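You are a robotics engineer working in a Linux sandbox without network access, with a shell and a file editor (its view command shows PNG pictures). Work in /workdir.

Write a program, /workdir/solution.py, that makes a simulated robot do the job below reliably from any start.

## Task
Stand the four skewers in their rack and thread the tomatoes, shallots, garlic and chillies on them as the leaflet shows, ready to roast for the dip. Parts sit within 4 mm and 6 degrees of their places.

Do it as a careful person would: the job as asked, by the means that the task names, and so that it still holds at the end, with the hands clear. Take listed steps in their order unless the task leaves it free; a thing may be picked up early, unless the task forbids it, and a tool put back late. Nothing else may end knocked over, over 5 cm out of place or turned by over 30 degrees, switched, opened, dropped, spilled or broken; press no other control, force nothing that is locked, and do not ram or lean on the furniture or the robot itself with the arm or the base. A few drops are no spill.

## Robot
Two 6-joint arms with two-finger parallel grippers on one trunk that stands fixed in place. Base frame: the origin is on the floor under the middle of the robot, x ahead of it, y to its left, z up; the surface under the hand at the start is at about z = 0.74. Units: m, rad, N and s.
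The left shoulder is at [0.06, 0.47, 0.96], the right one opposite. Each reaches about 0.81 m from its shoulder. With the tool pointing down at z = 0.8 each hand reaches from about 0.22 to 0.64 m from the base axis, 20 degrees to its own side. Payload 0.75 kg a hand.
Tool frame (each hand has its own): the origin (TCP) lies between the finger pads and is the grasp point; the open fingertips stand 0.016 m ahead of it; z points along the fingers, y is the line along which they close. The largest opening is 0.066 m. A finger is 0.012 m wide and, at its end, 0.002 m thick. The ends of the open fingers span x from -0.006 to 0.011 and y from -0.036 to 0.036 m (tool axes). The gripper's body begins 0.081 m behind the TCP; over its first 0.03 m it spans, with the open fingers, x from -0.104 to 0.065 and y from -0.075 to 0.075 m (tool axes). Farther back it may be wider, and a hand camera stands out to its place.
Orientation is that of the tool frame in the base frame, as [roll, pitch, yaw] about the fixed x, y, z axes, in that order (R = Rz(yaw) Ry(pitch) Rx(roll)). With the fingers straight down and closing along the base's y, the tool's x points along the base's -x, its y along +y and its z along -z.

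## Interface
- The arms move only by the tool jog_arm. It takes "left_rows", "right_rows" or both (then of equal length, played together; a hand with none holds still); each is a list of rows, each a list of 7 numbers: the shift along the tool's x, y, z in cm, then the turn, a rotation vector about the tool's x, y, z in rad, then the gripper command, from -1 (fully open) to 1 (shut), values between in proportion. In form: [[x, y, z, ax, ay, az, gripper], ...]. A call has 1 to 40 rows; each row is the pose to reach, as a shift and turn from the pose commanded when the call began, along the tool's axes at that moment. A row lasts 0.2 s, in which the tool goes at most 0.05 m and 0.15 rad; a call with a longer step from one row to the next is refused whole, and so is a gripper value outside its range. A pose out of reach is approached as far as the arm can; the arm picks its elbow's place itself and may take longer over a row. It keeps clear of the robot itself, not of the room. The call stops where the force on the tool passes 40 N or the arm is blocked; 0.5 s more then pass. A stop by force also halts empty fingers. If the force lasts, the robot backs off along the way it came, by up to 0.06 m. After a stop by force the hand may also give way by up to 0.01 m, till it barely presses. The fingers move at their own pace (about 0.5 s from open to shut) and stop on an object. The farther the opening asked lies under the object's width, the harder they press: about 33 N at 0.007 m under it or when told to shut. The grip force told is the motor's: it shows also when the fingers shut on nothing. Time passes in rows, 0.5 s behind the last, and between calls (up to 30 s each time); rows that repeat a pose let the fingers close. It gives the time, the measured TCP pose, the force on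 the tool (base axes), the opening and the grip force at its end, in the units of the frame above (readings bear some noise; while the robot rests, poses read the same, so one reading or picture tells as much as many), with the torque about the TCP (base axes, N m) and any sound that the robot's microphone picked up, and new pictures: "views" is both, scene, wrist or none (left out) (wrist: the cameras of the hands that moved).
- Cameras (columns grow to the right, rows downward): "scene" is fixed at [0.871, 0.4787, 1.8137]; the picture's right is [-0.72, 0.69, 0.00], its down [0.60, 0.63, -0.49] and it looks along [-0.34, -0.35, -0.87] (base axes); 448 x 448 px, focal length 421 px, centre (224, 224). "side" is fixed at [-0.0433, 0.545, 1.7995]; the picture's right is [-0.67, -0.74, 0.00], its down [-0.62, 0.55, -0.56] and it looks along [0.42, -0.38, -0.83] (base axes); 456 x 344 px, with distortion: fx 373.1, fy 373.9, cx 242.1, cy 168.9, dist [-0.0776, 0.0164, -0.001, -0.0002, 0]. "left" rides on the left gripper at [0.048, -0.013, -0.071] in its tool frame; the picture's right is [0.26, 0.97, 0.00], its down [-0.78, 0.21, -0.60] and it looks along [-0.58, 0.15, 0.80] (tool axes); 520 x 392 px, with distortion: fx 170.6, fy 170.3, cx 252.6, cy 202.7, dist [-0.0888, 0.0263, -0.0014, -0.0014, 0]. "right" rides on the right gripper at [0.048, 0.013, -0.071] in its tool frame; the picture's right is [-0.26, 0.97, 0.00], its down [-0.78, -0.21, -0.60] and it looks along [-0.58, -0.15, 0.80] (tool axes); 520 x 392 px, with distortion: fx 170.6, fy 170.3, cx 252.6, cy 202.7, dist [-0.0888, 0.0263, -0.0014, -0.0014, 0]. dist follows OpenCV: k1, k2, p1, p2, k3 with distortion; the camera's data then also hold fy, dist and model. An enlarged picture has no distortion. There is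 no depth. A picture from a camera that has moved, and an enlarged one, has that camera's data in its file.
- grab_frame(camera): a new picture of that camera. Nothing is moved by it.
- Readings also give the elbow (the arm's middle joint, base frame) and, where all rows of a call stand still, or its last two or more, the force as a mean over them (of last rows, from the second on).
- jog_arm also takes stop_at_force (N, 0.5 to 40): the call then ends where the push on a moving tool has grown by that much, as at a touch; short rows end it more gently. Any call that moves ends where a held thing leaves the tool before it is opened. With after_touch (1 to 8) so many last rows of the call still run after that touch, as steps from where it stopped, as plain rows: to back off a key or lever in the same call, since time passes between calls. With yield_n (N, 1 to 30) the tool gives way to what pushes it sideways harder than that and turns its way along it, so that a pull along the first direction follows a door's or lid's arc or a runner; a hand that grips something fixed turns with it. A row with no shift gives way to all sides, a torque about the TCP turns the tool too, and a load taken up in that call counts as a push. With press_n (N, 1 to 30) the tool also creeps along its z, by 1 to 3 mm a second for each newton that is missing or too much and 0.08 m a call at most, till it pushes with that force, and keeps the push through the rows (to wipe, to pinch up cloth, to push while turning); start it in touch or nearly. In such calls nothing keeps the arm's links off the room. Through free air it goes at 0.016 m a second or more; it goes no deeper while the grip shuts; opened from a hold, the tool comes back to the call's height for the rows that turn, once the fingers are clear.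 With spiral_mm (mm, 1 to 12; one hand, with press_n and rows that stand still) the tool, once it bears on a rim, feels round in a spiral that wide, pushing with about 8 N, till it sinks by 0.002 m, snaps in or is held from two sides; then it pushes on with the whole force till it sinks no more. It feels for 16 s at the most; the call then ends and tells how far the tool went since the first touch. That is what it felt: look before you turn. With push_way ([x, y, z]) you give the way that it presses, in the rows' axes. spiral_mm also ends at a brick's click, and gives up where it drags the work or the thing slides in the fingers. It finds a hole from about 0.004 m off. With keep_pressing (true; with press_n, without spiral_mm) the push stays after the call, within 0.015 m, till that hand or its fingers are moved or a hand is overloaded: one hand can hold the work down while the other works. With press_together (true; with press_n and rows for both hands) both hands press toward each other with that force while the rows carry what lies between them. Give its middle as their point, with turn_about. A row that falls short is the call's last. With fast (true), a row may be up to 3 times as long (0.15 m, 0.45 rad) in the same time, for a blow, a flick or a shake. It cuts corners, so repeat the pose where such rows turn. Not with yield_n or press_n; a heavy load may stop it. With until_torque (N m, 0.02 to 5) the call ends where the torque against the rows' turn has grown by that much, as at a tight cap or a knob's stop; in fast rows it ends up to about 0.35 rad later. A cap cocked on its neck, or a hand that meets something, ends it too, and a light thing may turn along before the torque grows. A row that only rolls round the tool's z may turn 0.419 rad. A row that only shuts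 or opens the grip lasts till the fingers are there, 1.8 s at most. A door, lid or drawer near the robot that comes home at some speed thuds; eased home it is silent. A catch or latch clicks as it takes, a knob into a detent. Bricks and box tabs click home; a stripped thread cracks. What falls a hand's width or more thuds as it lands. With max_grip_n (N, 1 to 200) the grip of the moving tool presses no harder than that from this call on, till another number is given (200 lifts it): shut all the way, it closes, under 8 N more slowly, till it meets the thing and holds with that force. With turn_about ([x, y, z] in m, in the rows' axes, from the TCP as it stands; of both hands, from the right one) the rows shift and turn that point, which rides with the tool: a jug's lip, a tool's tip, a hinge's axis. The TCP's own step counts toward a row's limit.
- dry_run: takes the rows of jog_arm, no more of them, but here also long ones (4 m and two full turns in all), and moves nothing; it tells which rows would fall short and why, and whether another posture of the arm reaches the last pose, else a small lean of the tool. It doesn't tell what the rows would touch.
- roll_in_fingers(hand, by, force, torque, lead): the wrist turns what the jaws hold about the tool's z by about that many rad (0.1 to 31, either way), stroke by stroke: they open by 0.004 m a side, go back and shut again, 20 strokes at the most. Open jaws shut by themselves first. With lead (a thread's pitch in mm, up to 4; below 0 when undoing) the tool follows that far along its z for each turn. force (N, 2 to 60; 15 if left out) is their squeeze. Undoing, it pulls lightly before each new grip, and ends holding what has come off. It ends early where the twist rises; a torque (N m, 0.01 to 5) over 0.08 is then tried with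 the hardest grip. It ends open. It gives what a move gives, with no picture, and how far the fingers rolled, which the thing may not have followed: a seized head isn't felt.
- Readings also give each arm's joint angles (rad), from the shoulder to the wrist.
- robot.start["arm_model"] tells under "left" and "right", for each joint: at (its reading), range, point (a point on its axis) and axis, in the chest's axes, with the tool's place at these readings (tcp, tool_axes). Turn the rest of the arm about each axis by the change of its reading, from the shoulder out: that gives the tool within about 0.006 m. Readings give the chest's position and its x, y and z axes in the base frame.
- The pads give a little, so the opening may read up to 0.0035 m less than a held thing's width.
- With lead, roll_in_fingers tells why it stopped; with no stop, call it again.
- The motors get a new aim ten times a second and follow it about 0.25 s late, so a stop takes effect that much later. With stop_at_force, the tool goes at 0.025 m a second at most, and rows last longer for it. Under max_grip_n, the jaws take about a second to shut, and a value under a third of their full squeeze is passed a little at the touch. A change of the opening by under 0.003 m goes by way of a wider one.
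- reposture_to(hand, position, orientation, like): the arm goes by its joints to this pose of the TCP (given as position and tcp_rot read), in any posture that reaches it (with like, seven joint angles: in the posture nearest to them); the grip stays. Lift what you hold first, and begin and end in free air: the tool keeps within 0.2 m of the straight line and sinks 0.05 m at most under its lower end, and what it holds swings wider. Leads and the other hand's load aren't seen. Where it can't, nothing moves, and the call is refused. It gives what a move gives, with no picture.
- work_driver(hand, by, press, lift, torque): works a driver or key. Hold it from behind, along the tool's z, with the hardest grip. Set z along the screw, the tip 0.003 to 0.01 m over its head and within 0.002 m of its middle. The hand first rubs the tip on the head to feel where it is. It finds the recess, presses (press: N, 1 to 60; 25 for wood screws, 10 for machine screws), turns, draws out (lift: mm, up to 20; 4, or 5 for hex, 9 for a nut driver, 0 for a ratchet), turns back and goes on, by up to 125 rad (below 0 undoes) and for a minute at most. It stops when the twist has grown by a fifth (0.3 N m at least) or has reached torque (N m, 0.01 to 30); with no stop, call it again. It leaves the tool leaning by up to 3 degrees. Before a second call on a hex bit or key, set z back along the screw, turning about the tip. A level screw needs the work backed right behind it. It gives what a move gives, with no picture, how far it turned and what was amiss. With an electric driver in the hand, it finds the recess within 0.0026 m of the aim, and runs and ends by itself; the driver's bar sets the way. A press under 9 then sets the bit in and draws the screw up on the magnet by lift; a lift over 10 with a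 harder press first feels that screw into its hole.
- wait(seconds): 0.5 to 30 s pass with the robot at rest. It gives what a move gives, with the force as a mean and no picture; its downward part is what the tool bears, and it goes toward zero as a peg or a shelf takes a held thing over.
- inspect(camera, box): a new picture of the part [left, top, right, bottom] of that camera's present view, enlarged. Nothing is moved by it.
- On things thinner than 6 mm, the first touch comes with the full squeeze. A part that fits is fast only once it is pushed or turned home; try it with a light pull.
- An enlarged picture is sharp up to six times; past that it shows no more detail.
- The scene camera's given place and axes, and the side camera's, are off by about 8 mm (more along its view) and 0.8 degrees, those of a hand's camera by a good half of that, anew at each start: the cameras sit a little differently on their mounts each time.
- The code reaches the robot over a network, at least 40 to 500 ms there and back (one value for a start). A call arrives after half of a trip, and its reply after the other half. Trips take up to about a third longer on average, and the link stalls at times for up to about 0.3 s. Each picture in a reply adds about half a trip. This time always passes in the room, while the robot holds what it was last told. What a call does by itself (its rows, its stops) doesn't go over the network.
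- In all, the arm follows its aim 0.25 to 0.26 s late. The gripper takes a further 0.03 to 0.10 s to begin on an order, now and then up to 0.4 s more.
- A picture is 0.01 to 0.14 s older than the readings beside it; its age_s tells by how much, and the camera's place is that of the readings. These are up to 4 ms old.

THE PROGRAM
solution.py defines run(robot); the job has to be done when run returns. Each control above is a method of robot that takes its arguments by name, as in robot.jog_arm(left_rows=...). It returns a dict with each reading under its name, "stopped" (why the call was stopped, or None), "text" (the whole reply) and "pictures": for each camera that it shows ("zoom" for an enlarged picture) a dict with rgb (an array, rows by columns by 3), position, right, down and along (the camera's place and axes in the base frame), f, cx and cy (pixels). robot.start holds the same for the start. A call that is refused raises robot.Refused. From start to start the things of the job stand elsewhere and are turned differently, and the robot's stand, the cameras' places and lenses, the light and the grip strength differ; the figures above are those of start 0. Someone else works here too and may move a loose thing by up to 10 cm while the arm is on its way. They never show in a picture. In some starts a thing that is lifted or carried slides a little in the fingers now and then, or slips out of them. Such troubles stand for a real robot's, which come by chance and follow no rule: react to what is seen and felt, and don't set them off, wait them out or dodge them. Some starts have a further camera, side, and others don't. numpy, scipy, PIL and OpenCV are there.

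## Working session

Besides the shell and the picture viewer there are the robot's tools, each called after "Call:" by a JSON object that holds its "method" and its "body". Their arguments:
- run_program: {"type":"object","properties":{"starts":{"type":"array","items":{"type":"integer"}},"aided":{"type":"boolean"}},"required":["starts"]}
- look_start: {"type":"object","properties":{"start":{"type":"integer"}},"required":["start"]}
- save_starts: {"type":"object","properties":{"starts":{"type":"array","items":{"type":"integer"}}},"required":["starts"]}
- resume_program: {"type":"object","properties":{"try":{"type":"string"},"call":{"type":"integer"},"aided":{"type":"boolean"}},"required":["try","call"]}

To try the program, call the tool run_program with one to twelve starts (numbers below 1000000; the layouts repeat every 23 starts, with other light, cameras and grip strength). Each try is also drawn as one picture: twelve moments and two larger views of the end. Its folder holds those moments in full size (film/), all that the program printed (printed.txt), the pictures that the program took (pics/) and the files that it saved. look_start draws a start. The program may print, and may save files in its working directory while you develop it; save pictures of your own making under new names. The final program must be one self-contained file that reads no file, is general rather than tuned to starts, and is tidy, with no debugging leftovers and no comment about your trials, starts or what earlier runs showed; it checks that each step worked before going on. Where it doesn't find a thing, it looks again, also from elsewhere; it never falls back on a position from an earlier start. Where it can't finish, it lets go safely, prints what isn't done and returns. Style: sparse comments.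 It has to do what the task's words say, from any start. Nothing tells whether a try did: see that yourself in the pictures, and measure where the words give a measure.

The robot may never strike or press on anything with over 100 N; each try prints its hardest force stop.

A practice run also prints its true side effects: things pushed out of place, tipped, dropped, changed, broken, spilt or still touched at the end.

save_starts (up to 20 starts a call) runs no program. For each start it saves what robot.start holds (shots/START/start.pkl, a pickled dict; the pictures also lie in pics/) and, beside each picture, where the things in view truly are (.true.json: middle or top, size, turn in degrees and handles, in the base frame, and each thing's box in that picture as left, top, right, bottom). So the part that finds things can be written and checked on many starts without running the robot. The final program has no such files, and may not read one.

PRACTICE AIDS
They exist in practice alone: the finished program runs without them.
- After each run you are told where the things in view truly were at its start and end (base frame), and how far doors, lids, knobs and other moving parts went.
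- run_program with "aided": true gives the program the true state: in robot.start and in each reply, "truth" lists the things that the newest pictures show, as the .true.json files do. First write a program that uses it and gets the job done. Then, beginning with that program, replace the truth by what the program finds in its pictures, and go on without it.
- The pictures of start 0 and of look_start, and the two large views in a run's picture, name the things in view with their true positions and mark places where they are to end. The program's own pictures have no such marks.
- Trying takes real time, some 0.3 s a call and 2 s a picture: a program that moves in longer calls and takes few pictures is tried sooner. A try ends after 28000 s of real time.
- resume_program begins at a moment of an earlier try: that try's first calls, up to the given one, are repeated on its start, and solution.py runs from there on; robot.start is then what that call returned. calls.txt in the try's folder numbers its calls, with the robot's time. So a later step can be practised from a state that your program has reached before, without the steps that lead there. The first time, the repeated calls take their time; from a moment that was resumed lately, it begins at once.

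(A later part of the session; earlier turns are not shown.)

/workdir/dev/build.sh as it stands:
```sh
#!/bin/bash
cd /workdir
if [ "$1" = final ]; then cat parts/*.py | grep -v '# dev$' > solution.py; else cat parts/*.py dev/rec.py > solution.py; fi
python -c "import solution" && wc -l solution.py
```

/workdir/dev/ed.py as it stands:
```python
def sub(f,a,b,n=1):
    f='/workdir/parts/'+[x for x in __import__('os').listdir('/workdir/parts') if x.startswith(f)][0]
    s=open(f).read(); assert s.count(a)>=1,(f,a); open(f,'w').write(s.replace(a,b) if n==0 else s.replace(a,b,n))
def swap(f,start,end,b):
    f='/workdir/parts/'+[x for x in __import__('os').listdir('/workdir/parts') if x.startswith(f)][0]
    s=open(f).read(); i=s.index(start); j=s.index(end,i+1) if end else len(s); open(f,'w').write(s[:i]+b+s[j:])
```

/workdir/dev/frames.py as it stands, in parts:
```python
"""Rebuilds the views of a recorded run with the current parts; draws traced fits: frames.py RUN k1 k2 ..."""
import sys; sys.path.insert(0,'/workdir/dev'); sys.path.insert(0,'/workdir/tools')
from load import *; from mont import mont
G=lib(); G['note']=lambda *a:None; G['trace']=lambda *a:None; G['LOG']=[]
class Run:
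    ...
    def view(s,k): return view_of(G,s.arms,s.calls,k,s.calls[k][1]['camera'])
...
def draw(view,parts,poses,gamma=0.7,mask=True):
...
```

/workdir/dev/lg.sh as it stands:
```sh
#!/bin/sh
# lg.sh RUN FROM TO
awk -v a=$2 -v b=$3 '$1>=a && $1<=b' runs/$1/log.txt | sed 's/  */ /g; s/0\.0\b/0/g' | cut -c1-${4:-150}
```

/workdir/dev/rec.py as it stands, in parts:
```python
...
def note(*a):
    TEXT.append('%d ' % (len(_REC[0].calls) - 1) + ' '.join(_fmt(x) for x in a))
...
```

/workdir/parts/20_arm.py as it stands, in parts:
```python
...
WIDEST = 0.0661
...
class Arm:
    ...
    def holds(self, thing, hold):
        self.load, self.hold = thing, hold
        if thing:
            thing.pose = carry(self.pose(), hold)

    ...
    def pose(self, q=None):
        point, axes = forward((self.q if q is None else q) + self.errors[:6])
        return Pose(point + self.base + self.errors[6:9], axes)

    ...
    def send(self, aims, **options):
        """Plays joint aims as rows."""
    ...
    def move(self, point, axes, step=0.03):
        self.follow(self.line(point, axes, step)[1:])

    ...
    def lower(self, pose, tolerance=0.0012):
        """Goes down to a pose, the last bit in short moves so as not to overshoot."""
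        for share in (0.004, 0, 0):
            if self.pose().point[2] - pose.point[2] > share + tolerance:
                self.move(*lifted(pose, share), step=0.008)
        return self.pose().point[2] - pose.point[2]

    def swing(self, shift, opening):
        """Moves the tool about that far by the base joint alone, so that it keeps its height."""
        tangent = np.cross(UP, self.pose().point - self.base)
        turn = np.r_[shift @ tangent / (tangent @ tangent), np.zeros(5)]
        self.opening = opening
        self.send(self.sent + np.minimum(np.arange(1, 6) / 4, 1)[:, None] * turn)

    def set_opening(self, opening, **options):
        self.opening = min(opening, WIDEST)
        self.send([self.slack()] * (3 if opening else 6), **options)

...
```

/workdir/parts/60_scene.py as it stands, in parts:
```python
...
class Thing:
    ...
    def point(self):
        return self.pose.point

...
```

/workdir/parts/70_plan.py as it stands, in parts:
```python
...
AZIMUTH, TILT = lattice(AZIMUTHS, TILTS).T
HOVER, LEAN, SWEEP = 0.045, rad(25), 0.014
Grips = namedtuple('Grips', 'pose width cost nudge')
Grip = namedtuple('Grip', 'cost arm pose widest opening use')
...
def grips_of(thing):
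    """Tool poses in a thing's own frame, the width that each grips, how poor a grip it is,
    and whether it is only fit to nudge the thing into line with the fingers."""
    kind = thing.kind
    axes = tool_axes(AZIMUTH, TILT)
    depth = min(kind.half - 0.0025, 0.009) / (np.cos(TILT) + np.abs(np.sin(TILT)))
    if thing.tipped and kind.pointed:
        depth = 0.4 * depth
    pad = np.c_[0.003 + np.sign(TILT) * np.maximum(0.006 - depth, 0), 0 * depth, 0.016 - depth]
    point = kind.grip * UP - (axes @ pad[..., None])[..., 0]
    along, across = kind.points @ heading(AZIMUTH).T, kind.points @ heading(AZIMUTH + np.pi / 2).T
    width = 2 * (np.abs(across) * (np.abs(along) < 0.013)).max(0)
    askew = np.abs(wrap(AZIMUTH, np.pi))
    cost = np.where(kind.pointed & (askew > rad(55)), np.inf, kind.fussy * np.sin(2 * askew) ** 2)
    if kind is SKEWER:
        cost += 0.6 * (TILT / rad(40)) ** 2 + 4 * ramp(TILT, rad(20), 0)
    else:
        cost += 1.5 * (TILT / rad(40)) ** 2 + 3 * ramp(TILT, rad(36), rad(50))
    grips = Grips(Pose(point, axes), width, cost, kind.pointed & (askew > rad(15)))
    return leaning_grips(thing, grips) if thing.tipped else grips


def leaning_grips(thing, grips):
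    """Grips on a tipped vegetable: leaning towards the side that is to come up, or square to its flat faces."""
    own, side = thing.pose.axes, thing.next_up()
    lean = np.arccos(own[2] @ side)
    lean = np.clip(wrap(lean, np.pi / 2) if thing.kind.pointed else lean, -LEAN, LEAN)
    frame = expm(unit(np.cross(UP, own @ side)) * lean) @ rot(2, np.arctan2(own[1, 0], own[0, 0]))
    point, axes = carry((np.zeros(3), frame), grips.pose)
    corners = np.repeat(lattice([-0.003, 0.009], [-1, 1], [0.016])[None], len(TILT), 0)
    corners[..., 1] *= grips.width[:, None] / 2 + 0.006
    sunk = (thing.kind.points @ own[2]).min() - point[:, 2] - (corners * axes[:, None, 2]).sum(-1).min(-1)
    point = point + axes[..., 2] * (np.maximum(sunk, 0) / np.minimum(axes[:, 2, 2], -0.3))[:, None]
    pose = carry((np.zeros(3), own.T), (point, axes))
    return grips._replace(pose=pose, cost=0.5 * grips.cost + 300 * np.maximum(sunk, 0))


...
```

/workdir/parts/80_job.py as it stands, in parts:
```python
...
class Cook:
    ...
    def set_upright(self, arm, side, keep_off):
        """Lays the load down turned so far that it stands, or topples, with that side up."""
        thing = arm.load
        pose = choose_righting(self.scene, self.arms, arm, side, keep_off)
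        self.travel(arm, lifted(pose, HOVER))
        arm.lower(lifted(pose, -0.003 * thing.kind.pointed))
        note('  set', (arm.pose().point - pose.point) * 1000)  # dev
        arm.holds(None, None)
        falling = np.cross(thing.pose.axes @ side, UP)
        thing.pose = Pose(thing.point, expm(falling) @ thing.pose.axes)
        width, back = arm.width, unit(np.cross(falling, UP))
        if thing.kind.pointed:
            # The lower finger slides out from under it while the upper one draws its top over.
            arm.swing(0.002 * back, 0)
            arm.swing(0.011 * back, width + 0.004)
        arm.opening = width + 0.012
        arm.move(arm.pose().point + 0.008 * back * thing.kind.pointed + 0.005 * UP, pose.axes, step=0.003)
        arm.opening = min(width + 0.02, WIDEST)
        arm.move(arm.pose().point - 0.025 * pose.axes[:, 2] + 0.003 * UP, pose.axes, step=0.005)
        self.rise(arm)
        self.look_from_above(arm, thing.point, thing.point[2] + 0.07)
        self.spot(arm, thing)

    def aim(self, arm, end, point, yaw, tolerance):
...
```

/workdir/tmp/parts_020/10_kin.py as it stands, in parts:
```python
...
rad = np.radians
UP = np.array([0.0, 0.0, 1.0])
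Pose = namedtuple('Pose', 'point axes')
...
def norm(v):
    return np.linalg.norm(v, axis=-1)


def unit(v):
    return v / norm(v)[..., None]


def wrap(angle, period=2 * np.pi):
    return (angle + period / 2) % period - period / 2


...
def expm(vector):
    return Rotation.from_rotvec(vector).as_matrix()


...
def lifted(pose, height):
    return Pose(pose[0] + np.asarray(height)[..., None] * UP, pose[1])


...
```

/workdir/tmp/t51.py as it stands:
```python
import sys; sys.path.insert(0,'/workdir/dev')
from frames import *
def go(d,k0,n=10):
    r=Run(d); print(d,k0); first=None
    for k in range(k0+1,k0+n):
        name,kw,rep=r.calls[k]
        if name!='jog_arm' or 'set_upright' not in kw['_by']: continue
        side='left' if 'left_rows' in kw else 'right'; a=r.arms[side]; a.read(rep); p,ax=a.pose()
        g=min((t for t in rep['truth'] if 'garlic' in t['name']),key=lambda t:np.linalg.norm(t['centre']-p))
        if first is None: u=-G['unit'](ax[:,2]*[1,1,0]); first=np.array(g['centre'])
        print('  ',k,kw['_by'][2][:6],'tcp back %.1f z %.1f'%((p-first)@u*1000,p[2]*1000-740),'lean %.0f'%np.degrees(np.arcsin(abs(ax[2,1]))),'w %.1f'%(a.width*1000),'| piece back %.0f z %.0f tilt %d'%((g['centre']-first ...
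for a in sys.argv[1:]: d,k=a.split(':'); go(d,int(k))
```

```bash
cd /workdir && python3 tmp/t51.py 021_start6:211 021_start8:229 021_start10:335 021_start16:200 | cut -c1-120; dev/lg.sh 021_start8 229 260 | tail -8; dev/lg.sh 021_start16 200 230 | tail -6
```

```text
021_start6 211
   212 travel tcp back 12.8 z 62.9 lean 50 w 19.4 | piece back 0 z 54 tilt 49 F [-5. 14.  4.]
   213 move tcp back 12.6 z 19.9 lean 50 w 19.4 | piece back 1 z 11 tilt 49 F [-4. 13.  5.]
   214 move tcp back 11.8 z 19.9 lean 50 w 19.4 | piece back 0 z 11 tilt 50 F [-5. 12.  7.]
   215 move tcp back 11.8 z 19.7 lean 50 w 19.4 | piece back 0 z 11 tilt 50 F [  1. -10.   6.]
   216 set_up tcp back 11.9 z 19.7 lean 50 w 19.4 | piece back 0 z 11 tilt 50 F [-1.  4.  9.]
   217 set_up tcp back 15.8 z 21.4 lean 51 w 23.9 | piece back -1 z 11 tilt 50 F [ 0. 11. 10.]
   218 move tcp back 24.2 z 27.5 lean 50 w 31.2 | piece back -13 z 8 tilt 0 F [ 0.  2. -4.]
   219 move tcp back 43.7 z 47.0 lean 50 w 39.1 | piece back 38 z 8 tilt 0 F [ 0.  3. -5.]
   220 move tcp back 43.9 z 64.6 lean 50 w 39.1 | piece back 38 z 8 tilt 0 F [  4. -15.  -6.]
021_start8 229
   230 travel tcp back 10.9 z 103.4 lean 42 w 16.8 | piece back 0 z 92 tilt 48 F [-12.  10.   1.]
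   231 travel tcp back 11.4 z 63.6 lean 45 w 16.8 | piece back 1 z 53 tilt 45 F [-11.   9.   4.]
   232 move tcp back 11.1 z 21.9 lean 45 w 16.8 | piece back 1 z 11 tilt 45 F [-12.  10.   7.]
   233 move tcp back 12.3 z 22.0 lean 45 w 16.8 | piece back 2 z 11 tilt 45 F [-12.  13.  12.]
   234 move tcp back 12.4 z 21.9 lean 45 w 16.8 | piece back 2 z 11 tilt 45 F [-12.  13.  14.]
   235 set_up tcp back 12.5 z 21.9 lean 45 w 16.8 | piece back 2 z 11 tilt 45 F [-14.  12.  14.]
   236 set_up tcp back 13.1 z 22.3 lean 46 w 19.2 | piece back -0 z 11 tilt 50 F [-18.   9.  14.]
   237 move tcp back 21.3 z 28.7 lean 45 w 29.0 | piece back -0 z 11 tilt 50 F [-3.  2. -5.]
   238 move tcp back 40.3 z 47.9 lean 45 w 37.1 | piece back -0 z 11 tilt 50 F [-5.  4. -2.]
021_start10 335
   336 travel tcp back 327.9 z 100.1 lean 37 w 16.7 | piece back 0 z 13 tilt 0 F [-6. 14.  2.]
   337 travel tcp back 334.9 z 65.4 lean 49 w 16.7 | piece back 0 z 13 tilt 0 F [-5. 11.  3.]
   338 move tcp back 335.5 z 19.9 lean 49 w 16.7 | piece back 0 z 13 tilt 0 F [-6. 14.  5.]
   339 move tcp back 335.5 z 17.7 lean 50 w 16.7 | piece back 0 z 13 tilt 0 F [-6. 14.  6.]
   340 set_up tcp back 336.6 z 18.0 lean 50 w 16.7 | piece back 0 z 13 tilt 0 F [-5. 14.  5.]
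   341 set_up tcp back 347.6 z 19.6 lean 51 w 20.7 | piece back 0 z 13 tilt 0 F [-2.  3.  6.]
   342 move tcp back 355.7 z 22.6 lean 50 w 28.6 | piece back 0 z 13 tilt 0 F [-6. 16.  4.]
   343 move tcp back 374.1 z 41.0 lean 50 w 36.7 | piece back 0 z 13 tilt 0 F [-0.  2. -6.]
   344 move tcp back 374.0 z 64.7 lean 50 w 36.7 | piece back 0 z 13 tilt 0 F [  7. -16.  -7.]
021_start16 200
   201 travel tcp back 7.6 z 62.1 lean 50 w 19.1 | piece back 0 z 53 tilt 51 F [-8.  5.  4.]
   202 move tcp back 7.6 z 20.2 lean 49 w 19.1 | piece back 0 z 11 tilt 50 F [-9.  6.  7.]
   203 move tcp back 8.0 z 19.9 lean 50 w 19.1 | piece back 0 z 11 tilt 51 F [-9.  9. 13.]
   204 move tcp back 8.0 z 19.9 lean 50 w 18.9 | piece back 0 z 11 tilt 51 F [ 1.  4. 14.]
   205 set_up tcp back 8.0 z 19.9 lean 50 w 18.9 | piece back 0 z 11 tilt 51 F [-2.  3. 13.]
   206 set_up tcp back 7.6 z 20.6 lean 51 w 21.0 | piece back -1 z 11 tilt 46 F [-3. -3. 12.]
   207 move tcp back 16.5 z 25.8 lean 50 w 31.0 | piece back 0 z 11 tilt 49 F [-2.  1. -6.]
   208 move tcp back 36.4 z 44.7 lean 50 w 39.0 | piece back 0 z 11 tilt 49 F [-2. -0. -7.]
   209 move tcp back 37.4 z 65.5 lean 49 w 39.0 | piece back 0 z 11 tilt 49 F [ 9. -6. -7.]
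243 garlic [0.305 0.0998 0.753] None left 18.8 indirect 1.0 458.4
248 ~tipped garlic 0.80/140 (0.8 0.8) x0.996 [0.3 1.4 2.9] [30.6 -53.3 -6.0]
248 ~spot garlic 0.80/140 (0.8 0.8) x0.996 [0.9 1.5 -0.4] [16.9 -39.7 -4.6] | vs true [ 2 -1 1] yaw 5 tilt 61/50
248 garlic [0.306 0.101 0.752] None left 25.0 indirect 1.0 470.2
253 ~tipped garlic 0.64/140 (0.6 0.8) x1.010 [0.9 2.7 6.3] [-61.7 80.8 -10.2]
253 ~spot garlic 0.64/140 (0.6 0.8) x1.010 [0.6 0.9 4.4] [-83.9 137.0 -22.1]
253 TROUBLE a garlic is not where it was
257 found garlic [0.306 0.103 0.751]
218 ~spot garlic 0.69/140 (0.7 0.7) x0.990 [1.7 3.1 3.2] [-54.5 63.9 -8.7] | vs true [ 0 -1 2] yaw -3 tilt 89/49
218 garlic [0.318 0.102 0.753] None left 0.848 indirect 1.0 431.9
223 ~tipped garlic 0.67/160 (0.7 1.0) x1.006 [-0.6 2.5 2.4] [143.9 100.3 -37.0]
223 ~spot garlic 0.65/160 (0.8 0.3) x0.995 [-2.1 -2.0 -2.4] [59.2 -66.8 1.1]
223 TROUBLE a garlic is not where it was
227 found garlic [0.317 0.103 0.751]
```

```bash
cd /workdir && grep -n "def fit_tipped" -A32 parts/*.py | cut -d- -f3- | cut -c1-140; grep -n "def fit_piece" -A16 parts/*.py | cut -d- -f3- | cut -c1-140; grep -n "^def fit(" -A50 parts/*.py | cut -d- -f3- | cut -c1-140
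```

```text
parts/50_calib.py:119:def fit_tipped(views, kind, point):
    """Best fit of a vegetable that may lie any way."""
    rolls = (0, 90, 180, 270) if kind.pointed else (15, 40, 65, 90)
    yaw, roll = rad(lattice(np.arange(0, 360, 30), rolls)).T
    fits = [fit(views, kind.parts, point, axes, [0.003, 0.003, 0.004, 0.14, 0.14, 0.17], 2)
            for axes in rot(2, yaw) @ rot(0, roll)]
    fits = [fit(views, kind.parts, *f[:2], [0.001] * 3 + [0.1] * 3 + [0.01], 4)
            for f in sorted(fits, key=lambda f: -f.score)[:8]]
    best = max(fits, key=lambda f: f.score * f.count ** 0.1)
    return best._replace(axes=best.axes @ rot(0, np.pi * (best.axes[2, 2] < 0 and not kind.pointed)))


def calibrate(arms, views, tips):
    """Learns the arms' errors from the vegetables seen in many postures; returns their sightings."""
    seen = {arm: [s for view in views[arm] for s in sightings(view)] for arm in arms}
    maps = []
    for arm in arms:
        for radius in (0.03, 0.02, 0.01):
            groups = cluster(seen[arm], np.array([ground(s) for s in seen[arm]]), radius)
            if len(groups) < 4:
                raise Trouble('too few vegetables seen to check the arms by')
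            places = adjust([arm], groups, tips)
        maps.append([(g[0].kind, p) for g, p in zip(groups, places)])
    shifts = np.array([p - o for kind, p in maps[0] for other, o in maps[1] if kind is other and norm(p - o) < 0.1])
    shift = shifts[np.argmax(np.exp(-(norm(shifts - shifts[:, None]) / 0.015) ** 2).sum(1))]
    both = seen[arms[0]] + seen[arms[1]]
    for radius in (0.018, 0.008):
        points = np.array([ground(s) + shift * (s.view.arm is arms[1]) for s in both])
        groups, shift = cluster(both, points, radius), 0
        places = adjust(arms, groups, tips)
    exact = []
    for group, place in zip(groups, places):
        kind = group[0].kind
parts/50_calib.py:108:def fit_piece(views, kind, point, yaw, sigma):
    """Best fit of an upright vegetable; tries all headings if yaw is None."""
    parts = kind.parts[:1]
    if yaw is None and kind.period:
        starts = np.arange(0, kind.period, np.pi / 4)
        fits = [fit(views, parts, point, rot(2, a), np.r_[sigma[:5], 0.25, sigma[6:]], 2) for a in starts]
        best = max(fits, key=lambda f: f.score)
        return fit(views, parts, best.point, best.axes, np.r_[sigma[:5], 0.1, sigma[6:]])
    return fit(views, parts, point, rot(2, yaw or 0.0), sigma)


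def fit_tipped(views, kind, point):
    """Best fit of a vegetable that may lie any way."""
    rolls = (0, 90, 180, 270) if kind.pointed else (15, 40, 65, 90)
    yaw, roll = rad(lattice(np.arange(0, 360, 30), rolls)).T
    fits = [fit(views, kind.parts, point, axes, [0.003, 0.003, 0.004, 0.14, 0.14, 0.17], 2)
            for axes in rot(2, yaw) @ rot(0, roll)]
parts/30_vision.py:229:def fit(views, parts, point, axes, sigma, rounds=3, pivot=np.zeros(3), size=1.0):
    """Fits a model's outline to the pictures. sigma: how far it may be shifted, turned about pivot and scaled."""
    sigma = np.r_[sigma, 1e-5][:7]
    trials = np.random.default_rng(0).normal(size=(400, 7))
    trials[0] = 0
    total, search = np.zeros(7), sigma
    result = nothing = Fit(point, axes, 0.0, 0, np.zeros(len(parts)), size)
    for turn in range(rounds):
        edges = measure(views, parts, result.point, result.axes * result.size, pivot, search)
        if not edges or len(edges[0]) < 8:
            return nothing
        jacobian, offsets, strengths, noise, numbers = edges
        step, scale, loose = np.zeros(7), 1.0, norm(jacobian * search)
        for _ in range(3 if turn < rounds - 1 else 0):
            steps = step + trials * search * scale
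            gaps = (steps @ jacobian.T)[..., None] - offsets
            width = (noise + 0.25 * scale * loose)[:, None]
            scores = (strengths / (1 + (gaps / width) ** 2)).max(-1).mean(-1)
            step = steps[np.argmax(scores - 0.004 * (((total + steps) / sigma) ** 2).sum(-1))]
            scale *= 0.4
        for widen in (2.5, 2, 1.5, 1, 1):
            gaps = offsets - (jacobian @ step)[:, None]
            match = strengths / (1 + (gaps / (widen * noise[:, None])) ** 2) ** 2
            pick = np.arange(len(gaps)), match.argmax(1)
            weight = match[pick] / noise ** 2
            normal = (jacobian.T * weight) @ jacobian + np.diag(1 / sigma ** 2)
            step = np.linalg.solve(normal, (jacobian.T * weight) @ offsets[pick] - total / sigma ** 2)
        total += step
        good = (ramp(strengths, 0.08, 0.25) * (np.abs(gaps) < 1.5 * noise[:, None])).max(1)
        scores = (np.bincount(numbers, good, len(parts)) + 1) / (np.bincount(numbers, None, len(parts)) + 1)
        turned = expm(step[3:6]) @ result.axes
        result = Fit(result.point + step[:3] + (result.axes - turned) @ pivot, turned,
                     good.mean(), len(good), scores, result.size + step[6])
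        search = 0.3 * search
    return result


def blobs(view, colour):
    """Patches of a colour: direction, angular radius, length over width and yellowness of each."""
    a, b = chroma(view.smooth, view.arm.white)
    mask = ((colour(a, b, None) > 0.5) & (view.smooth.max(-1) > 45) & ~view.hidden).astype(np.uint8)
    mask = cv2.morphologyEx(mask, cv2.MORPH_CLOSE, np.ones((3, 3), np.uint8))
    edge = cv2.dilate(view.hidden.astype(np.uint8), np.ones((3, 3), np.uint8))
    found = []
    for outline in cv2.findContours(mask, cv2.RETR_EXTERNAL, cv2.CHAIN_APPROX_NONE)[0]:
        outline = outline[:, 0]
        if len(outline) < 10 or edge[outline[:, 1], outline[:, 0]].any():
            continue
        rays = view.rays(outline)
        middle = unit(rays.mean(0))
        across = unit(np.cross(middle, [0, 1, 0]))
```

```bash
cd /workdir && cat > tmp/edit9.py <<'EOF'
import sys; sys.path.insert(0,'/workdir/dev')
from ed import *
sub('50', "rolls = (0, 90, 180, 270) if kind.pointed", "rolls = np.arange(0, 360, 45) if kind.pointed")
sub('50', "key=lambda f: -f.score)[:8]]", "key=lambda f: -f.score)[:12]]")
sub('70', "    if thing.tipped and kind.pointed:\n        depth = 0.4 * depth\n", "    if kind.pointed and thing.pose.axes[2, 2] < HALF_TIPPED:\n        depth = 0.4 * depth\n")
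sub('70', "HOVER, LEAN, SWEEP = 0.045, rad(25), 0.014\n", "HOVER, SWEEP = 0.045, 0.014\nLEAN, HALF_TIPPED = rad(25), np.cos(rad(66))\n")
sub('70', "    lean = np.clip(wrap(lean, np.pi / 2) if thing.kind.pointed else lean, -LEAN, LEAN)\n",
"    if thing.kind.pointed and np.cos(lean) < HALF_TIPPED:\n        lean = wrap(lean, np.pi / 2)\n    lean = np.clip(lean, -LEAN, LEAN)\n")
swap('20', "    def swing(", "    def set_opening(", '''    def swing(self, way, distance):
        """Draws the tool along the table by the base joint alone, so that it keeps its height."""
        start = self.pose().point
        tangent = np.cross(UP, start - self.base)
        turn = np.r_[np.sign(way @ tangent) / norm(tangent), np.zeros(5)]
        for _ in range(4):
            left = distance - (self.pose().point - start) @ way
            if left > 0.002:
                self.send(self.sent + np.minimum(np.arange(1, 6) / 4, 1)[:, None] * left * turn)

''')
swap('80', "        arm.lower(lifted(pose, -0.003 * thing.kind.pointed))", "        arm.opening = min(width + 0.02, WIDEST)", '''        falling = np.cross(thing.pose.axes @ side, UP)
        toppling = thing.kind.pointed and norm(falling) > 0.3
        arm.lower(lifted(pose, -0.002 * toppling))
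        note('  set', (arm.pose().point - pose.point) * 1000)  # dev
        arm.holds(None, None)
        thing.pose = Pose(thing.point, expm(falling) @ thing.pose.axes)
        width, back = arm.width, unit(np.cross(falling, UP)) * toppling
        if toppling:
            # The lower finger slides out from under it while the upper one draws its top over.
            arm.swing(back, 0.0025)
            arm.opening = width + 0.004
            arm.swing(back, 0.013)
        arm.opening = width + 0.012
        arm.move(arm.pose().point + 0.006 * back + 0.005 * abs(pose.axes[2, 1]) * UP, pose.axes, step=0.003)
''')
EOF
python3 tmp/edit9.py && dev/build.sh && cat > tmp/t52.py <<'EOF'
import sys; sys.path.insert(0,'/workdir/dev')
from frames import *
ims=[]
for d,k in (('021_start8',248),('021_start8',253),('021_start16',218),('021_start16',223)):
    r=Run(d); ks=[j for j in range(k-6,k+1) if r.calls[j][0]=='inspect'][-2:]
    vs=[r.view(j) for j in ks]; t=[t for t in r.traces if t[0]==k][0]
    f=G['fit_tipped'](vs,G['GARLIC'],t[2].point)
    print(d,k,ks,'%.2f'%f.score,f.count,np.degrees(np.arccos(f.axes[2,2])).round(),f.axes[2].round(2),f.point.round(4))
    ims+=[draw(v,G['GARLIC'].parts,[G['Pose'](f.point,f.axes)]) for v in vs]
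ims=[cv2.resize(i,(312,235)) for i in ims]
cv2.imwrite('tmp/o.png',np.vstack([np.hstack(ims[0::2]),np.hstack(ims[1::2])]))
EOF
python3 tmp/t52.py
```

```text
2351 solution.py
021_start8 248 [246, 248] 0.96 140 52.0 [0.13 0.77 0.62] [0.3055 0.1013 0.7528]
021_start8 253 [251, 253] 0.82 140 50.0 [-0.    0.77  0.64] [0.3057 0.1013 0.7533]
021_start16 218 [216, 218] 0.98 160 50.0 [ 0.02 -0.77  0.64] [0.3171 0.101  0.7523]
021_start16 223 [221, 223] 0.98 160 50.0 [ 0.04 -0.77  0.64] [0.3171 0.101  0.7531]
```

View /workdir/tmp/o.png

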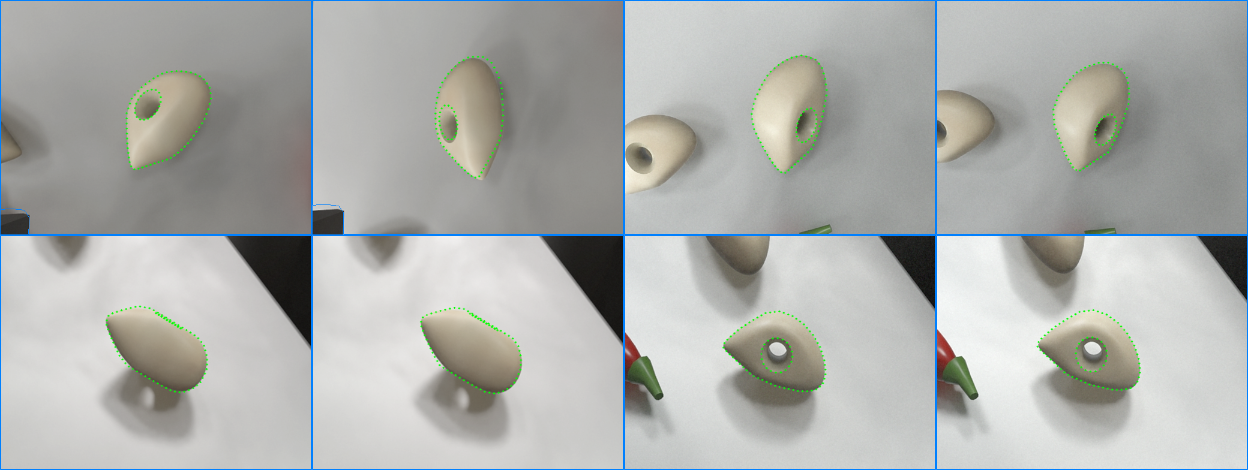

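```bash
cd /workdir
grep -c "_exp" solution.py
```

```text
0
```

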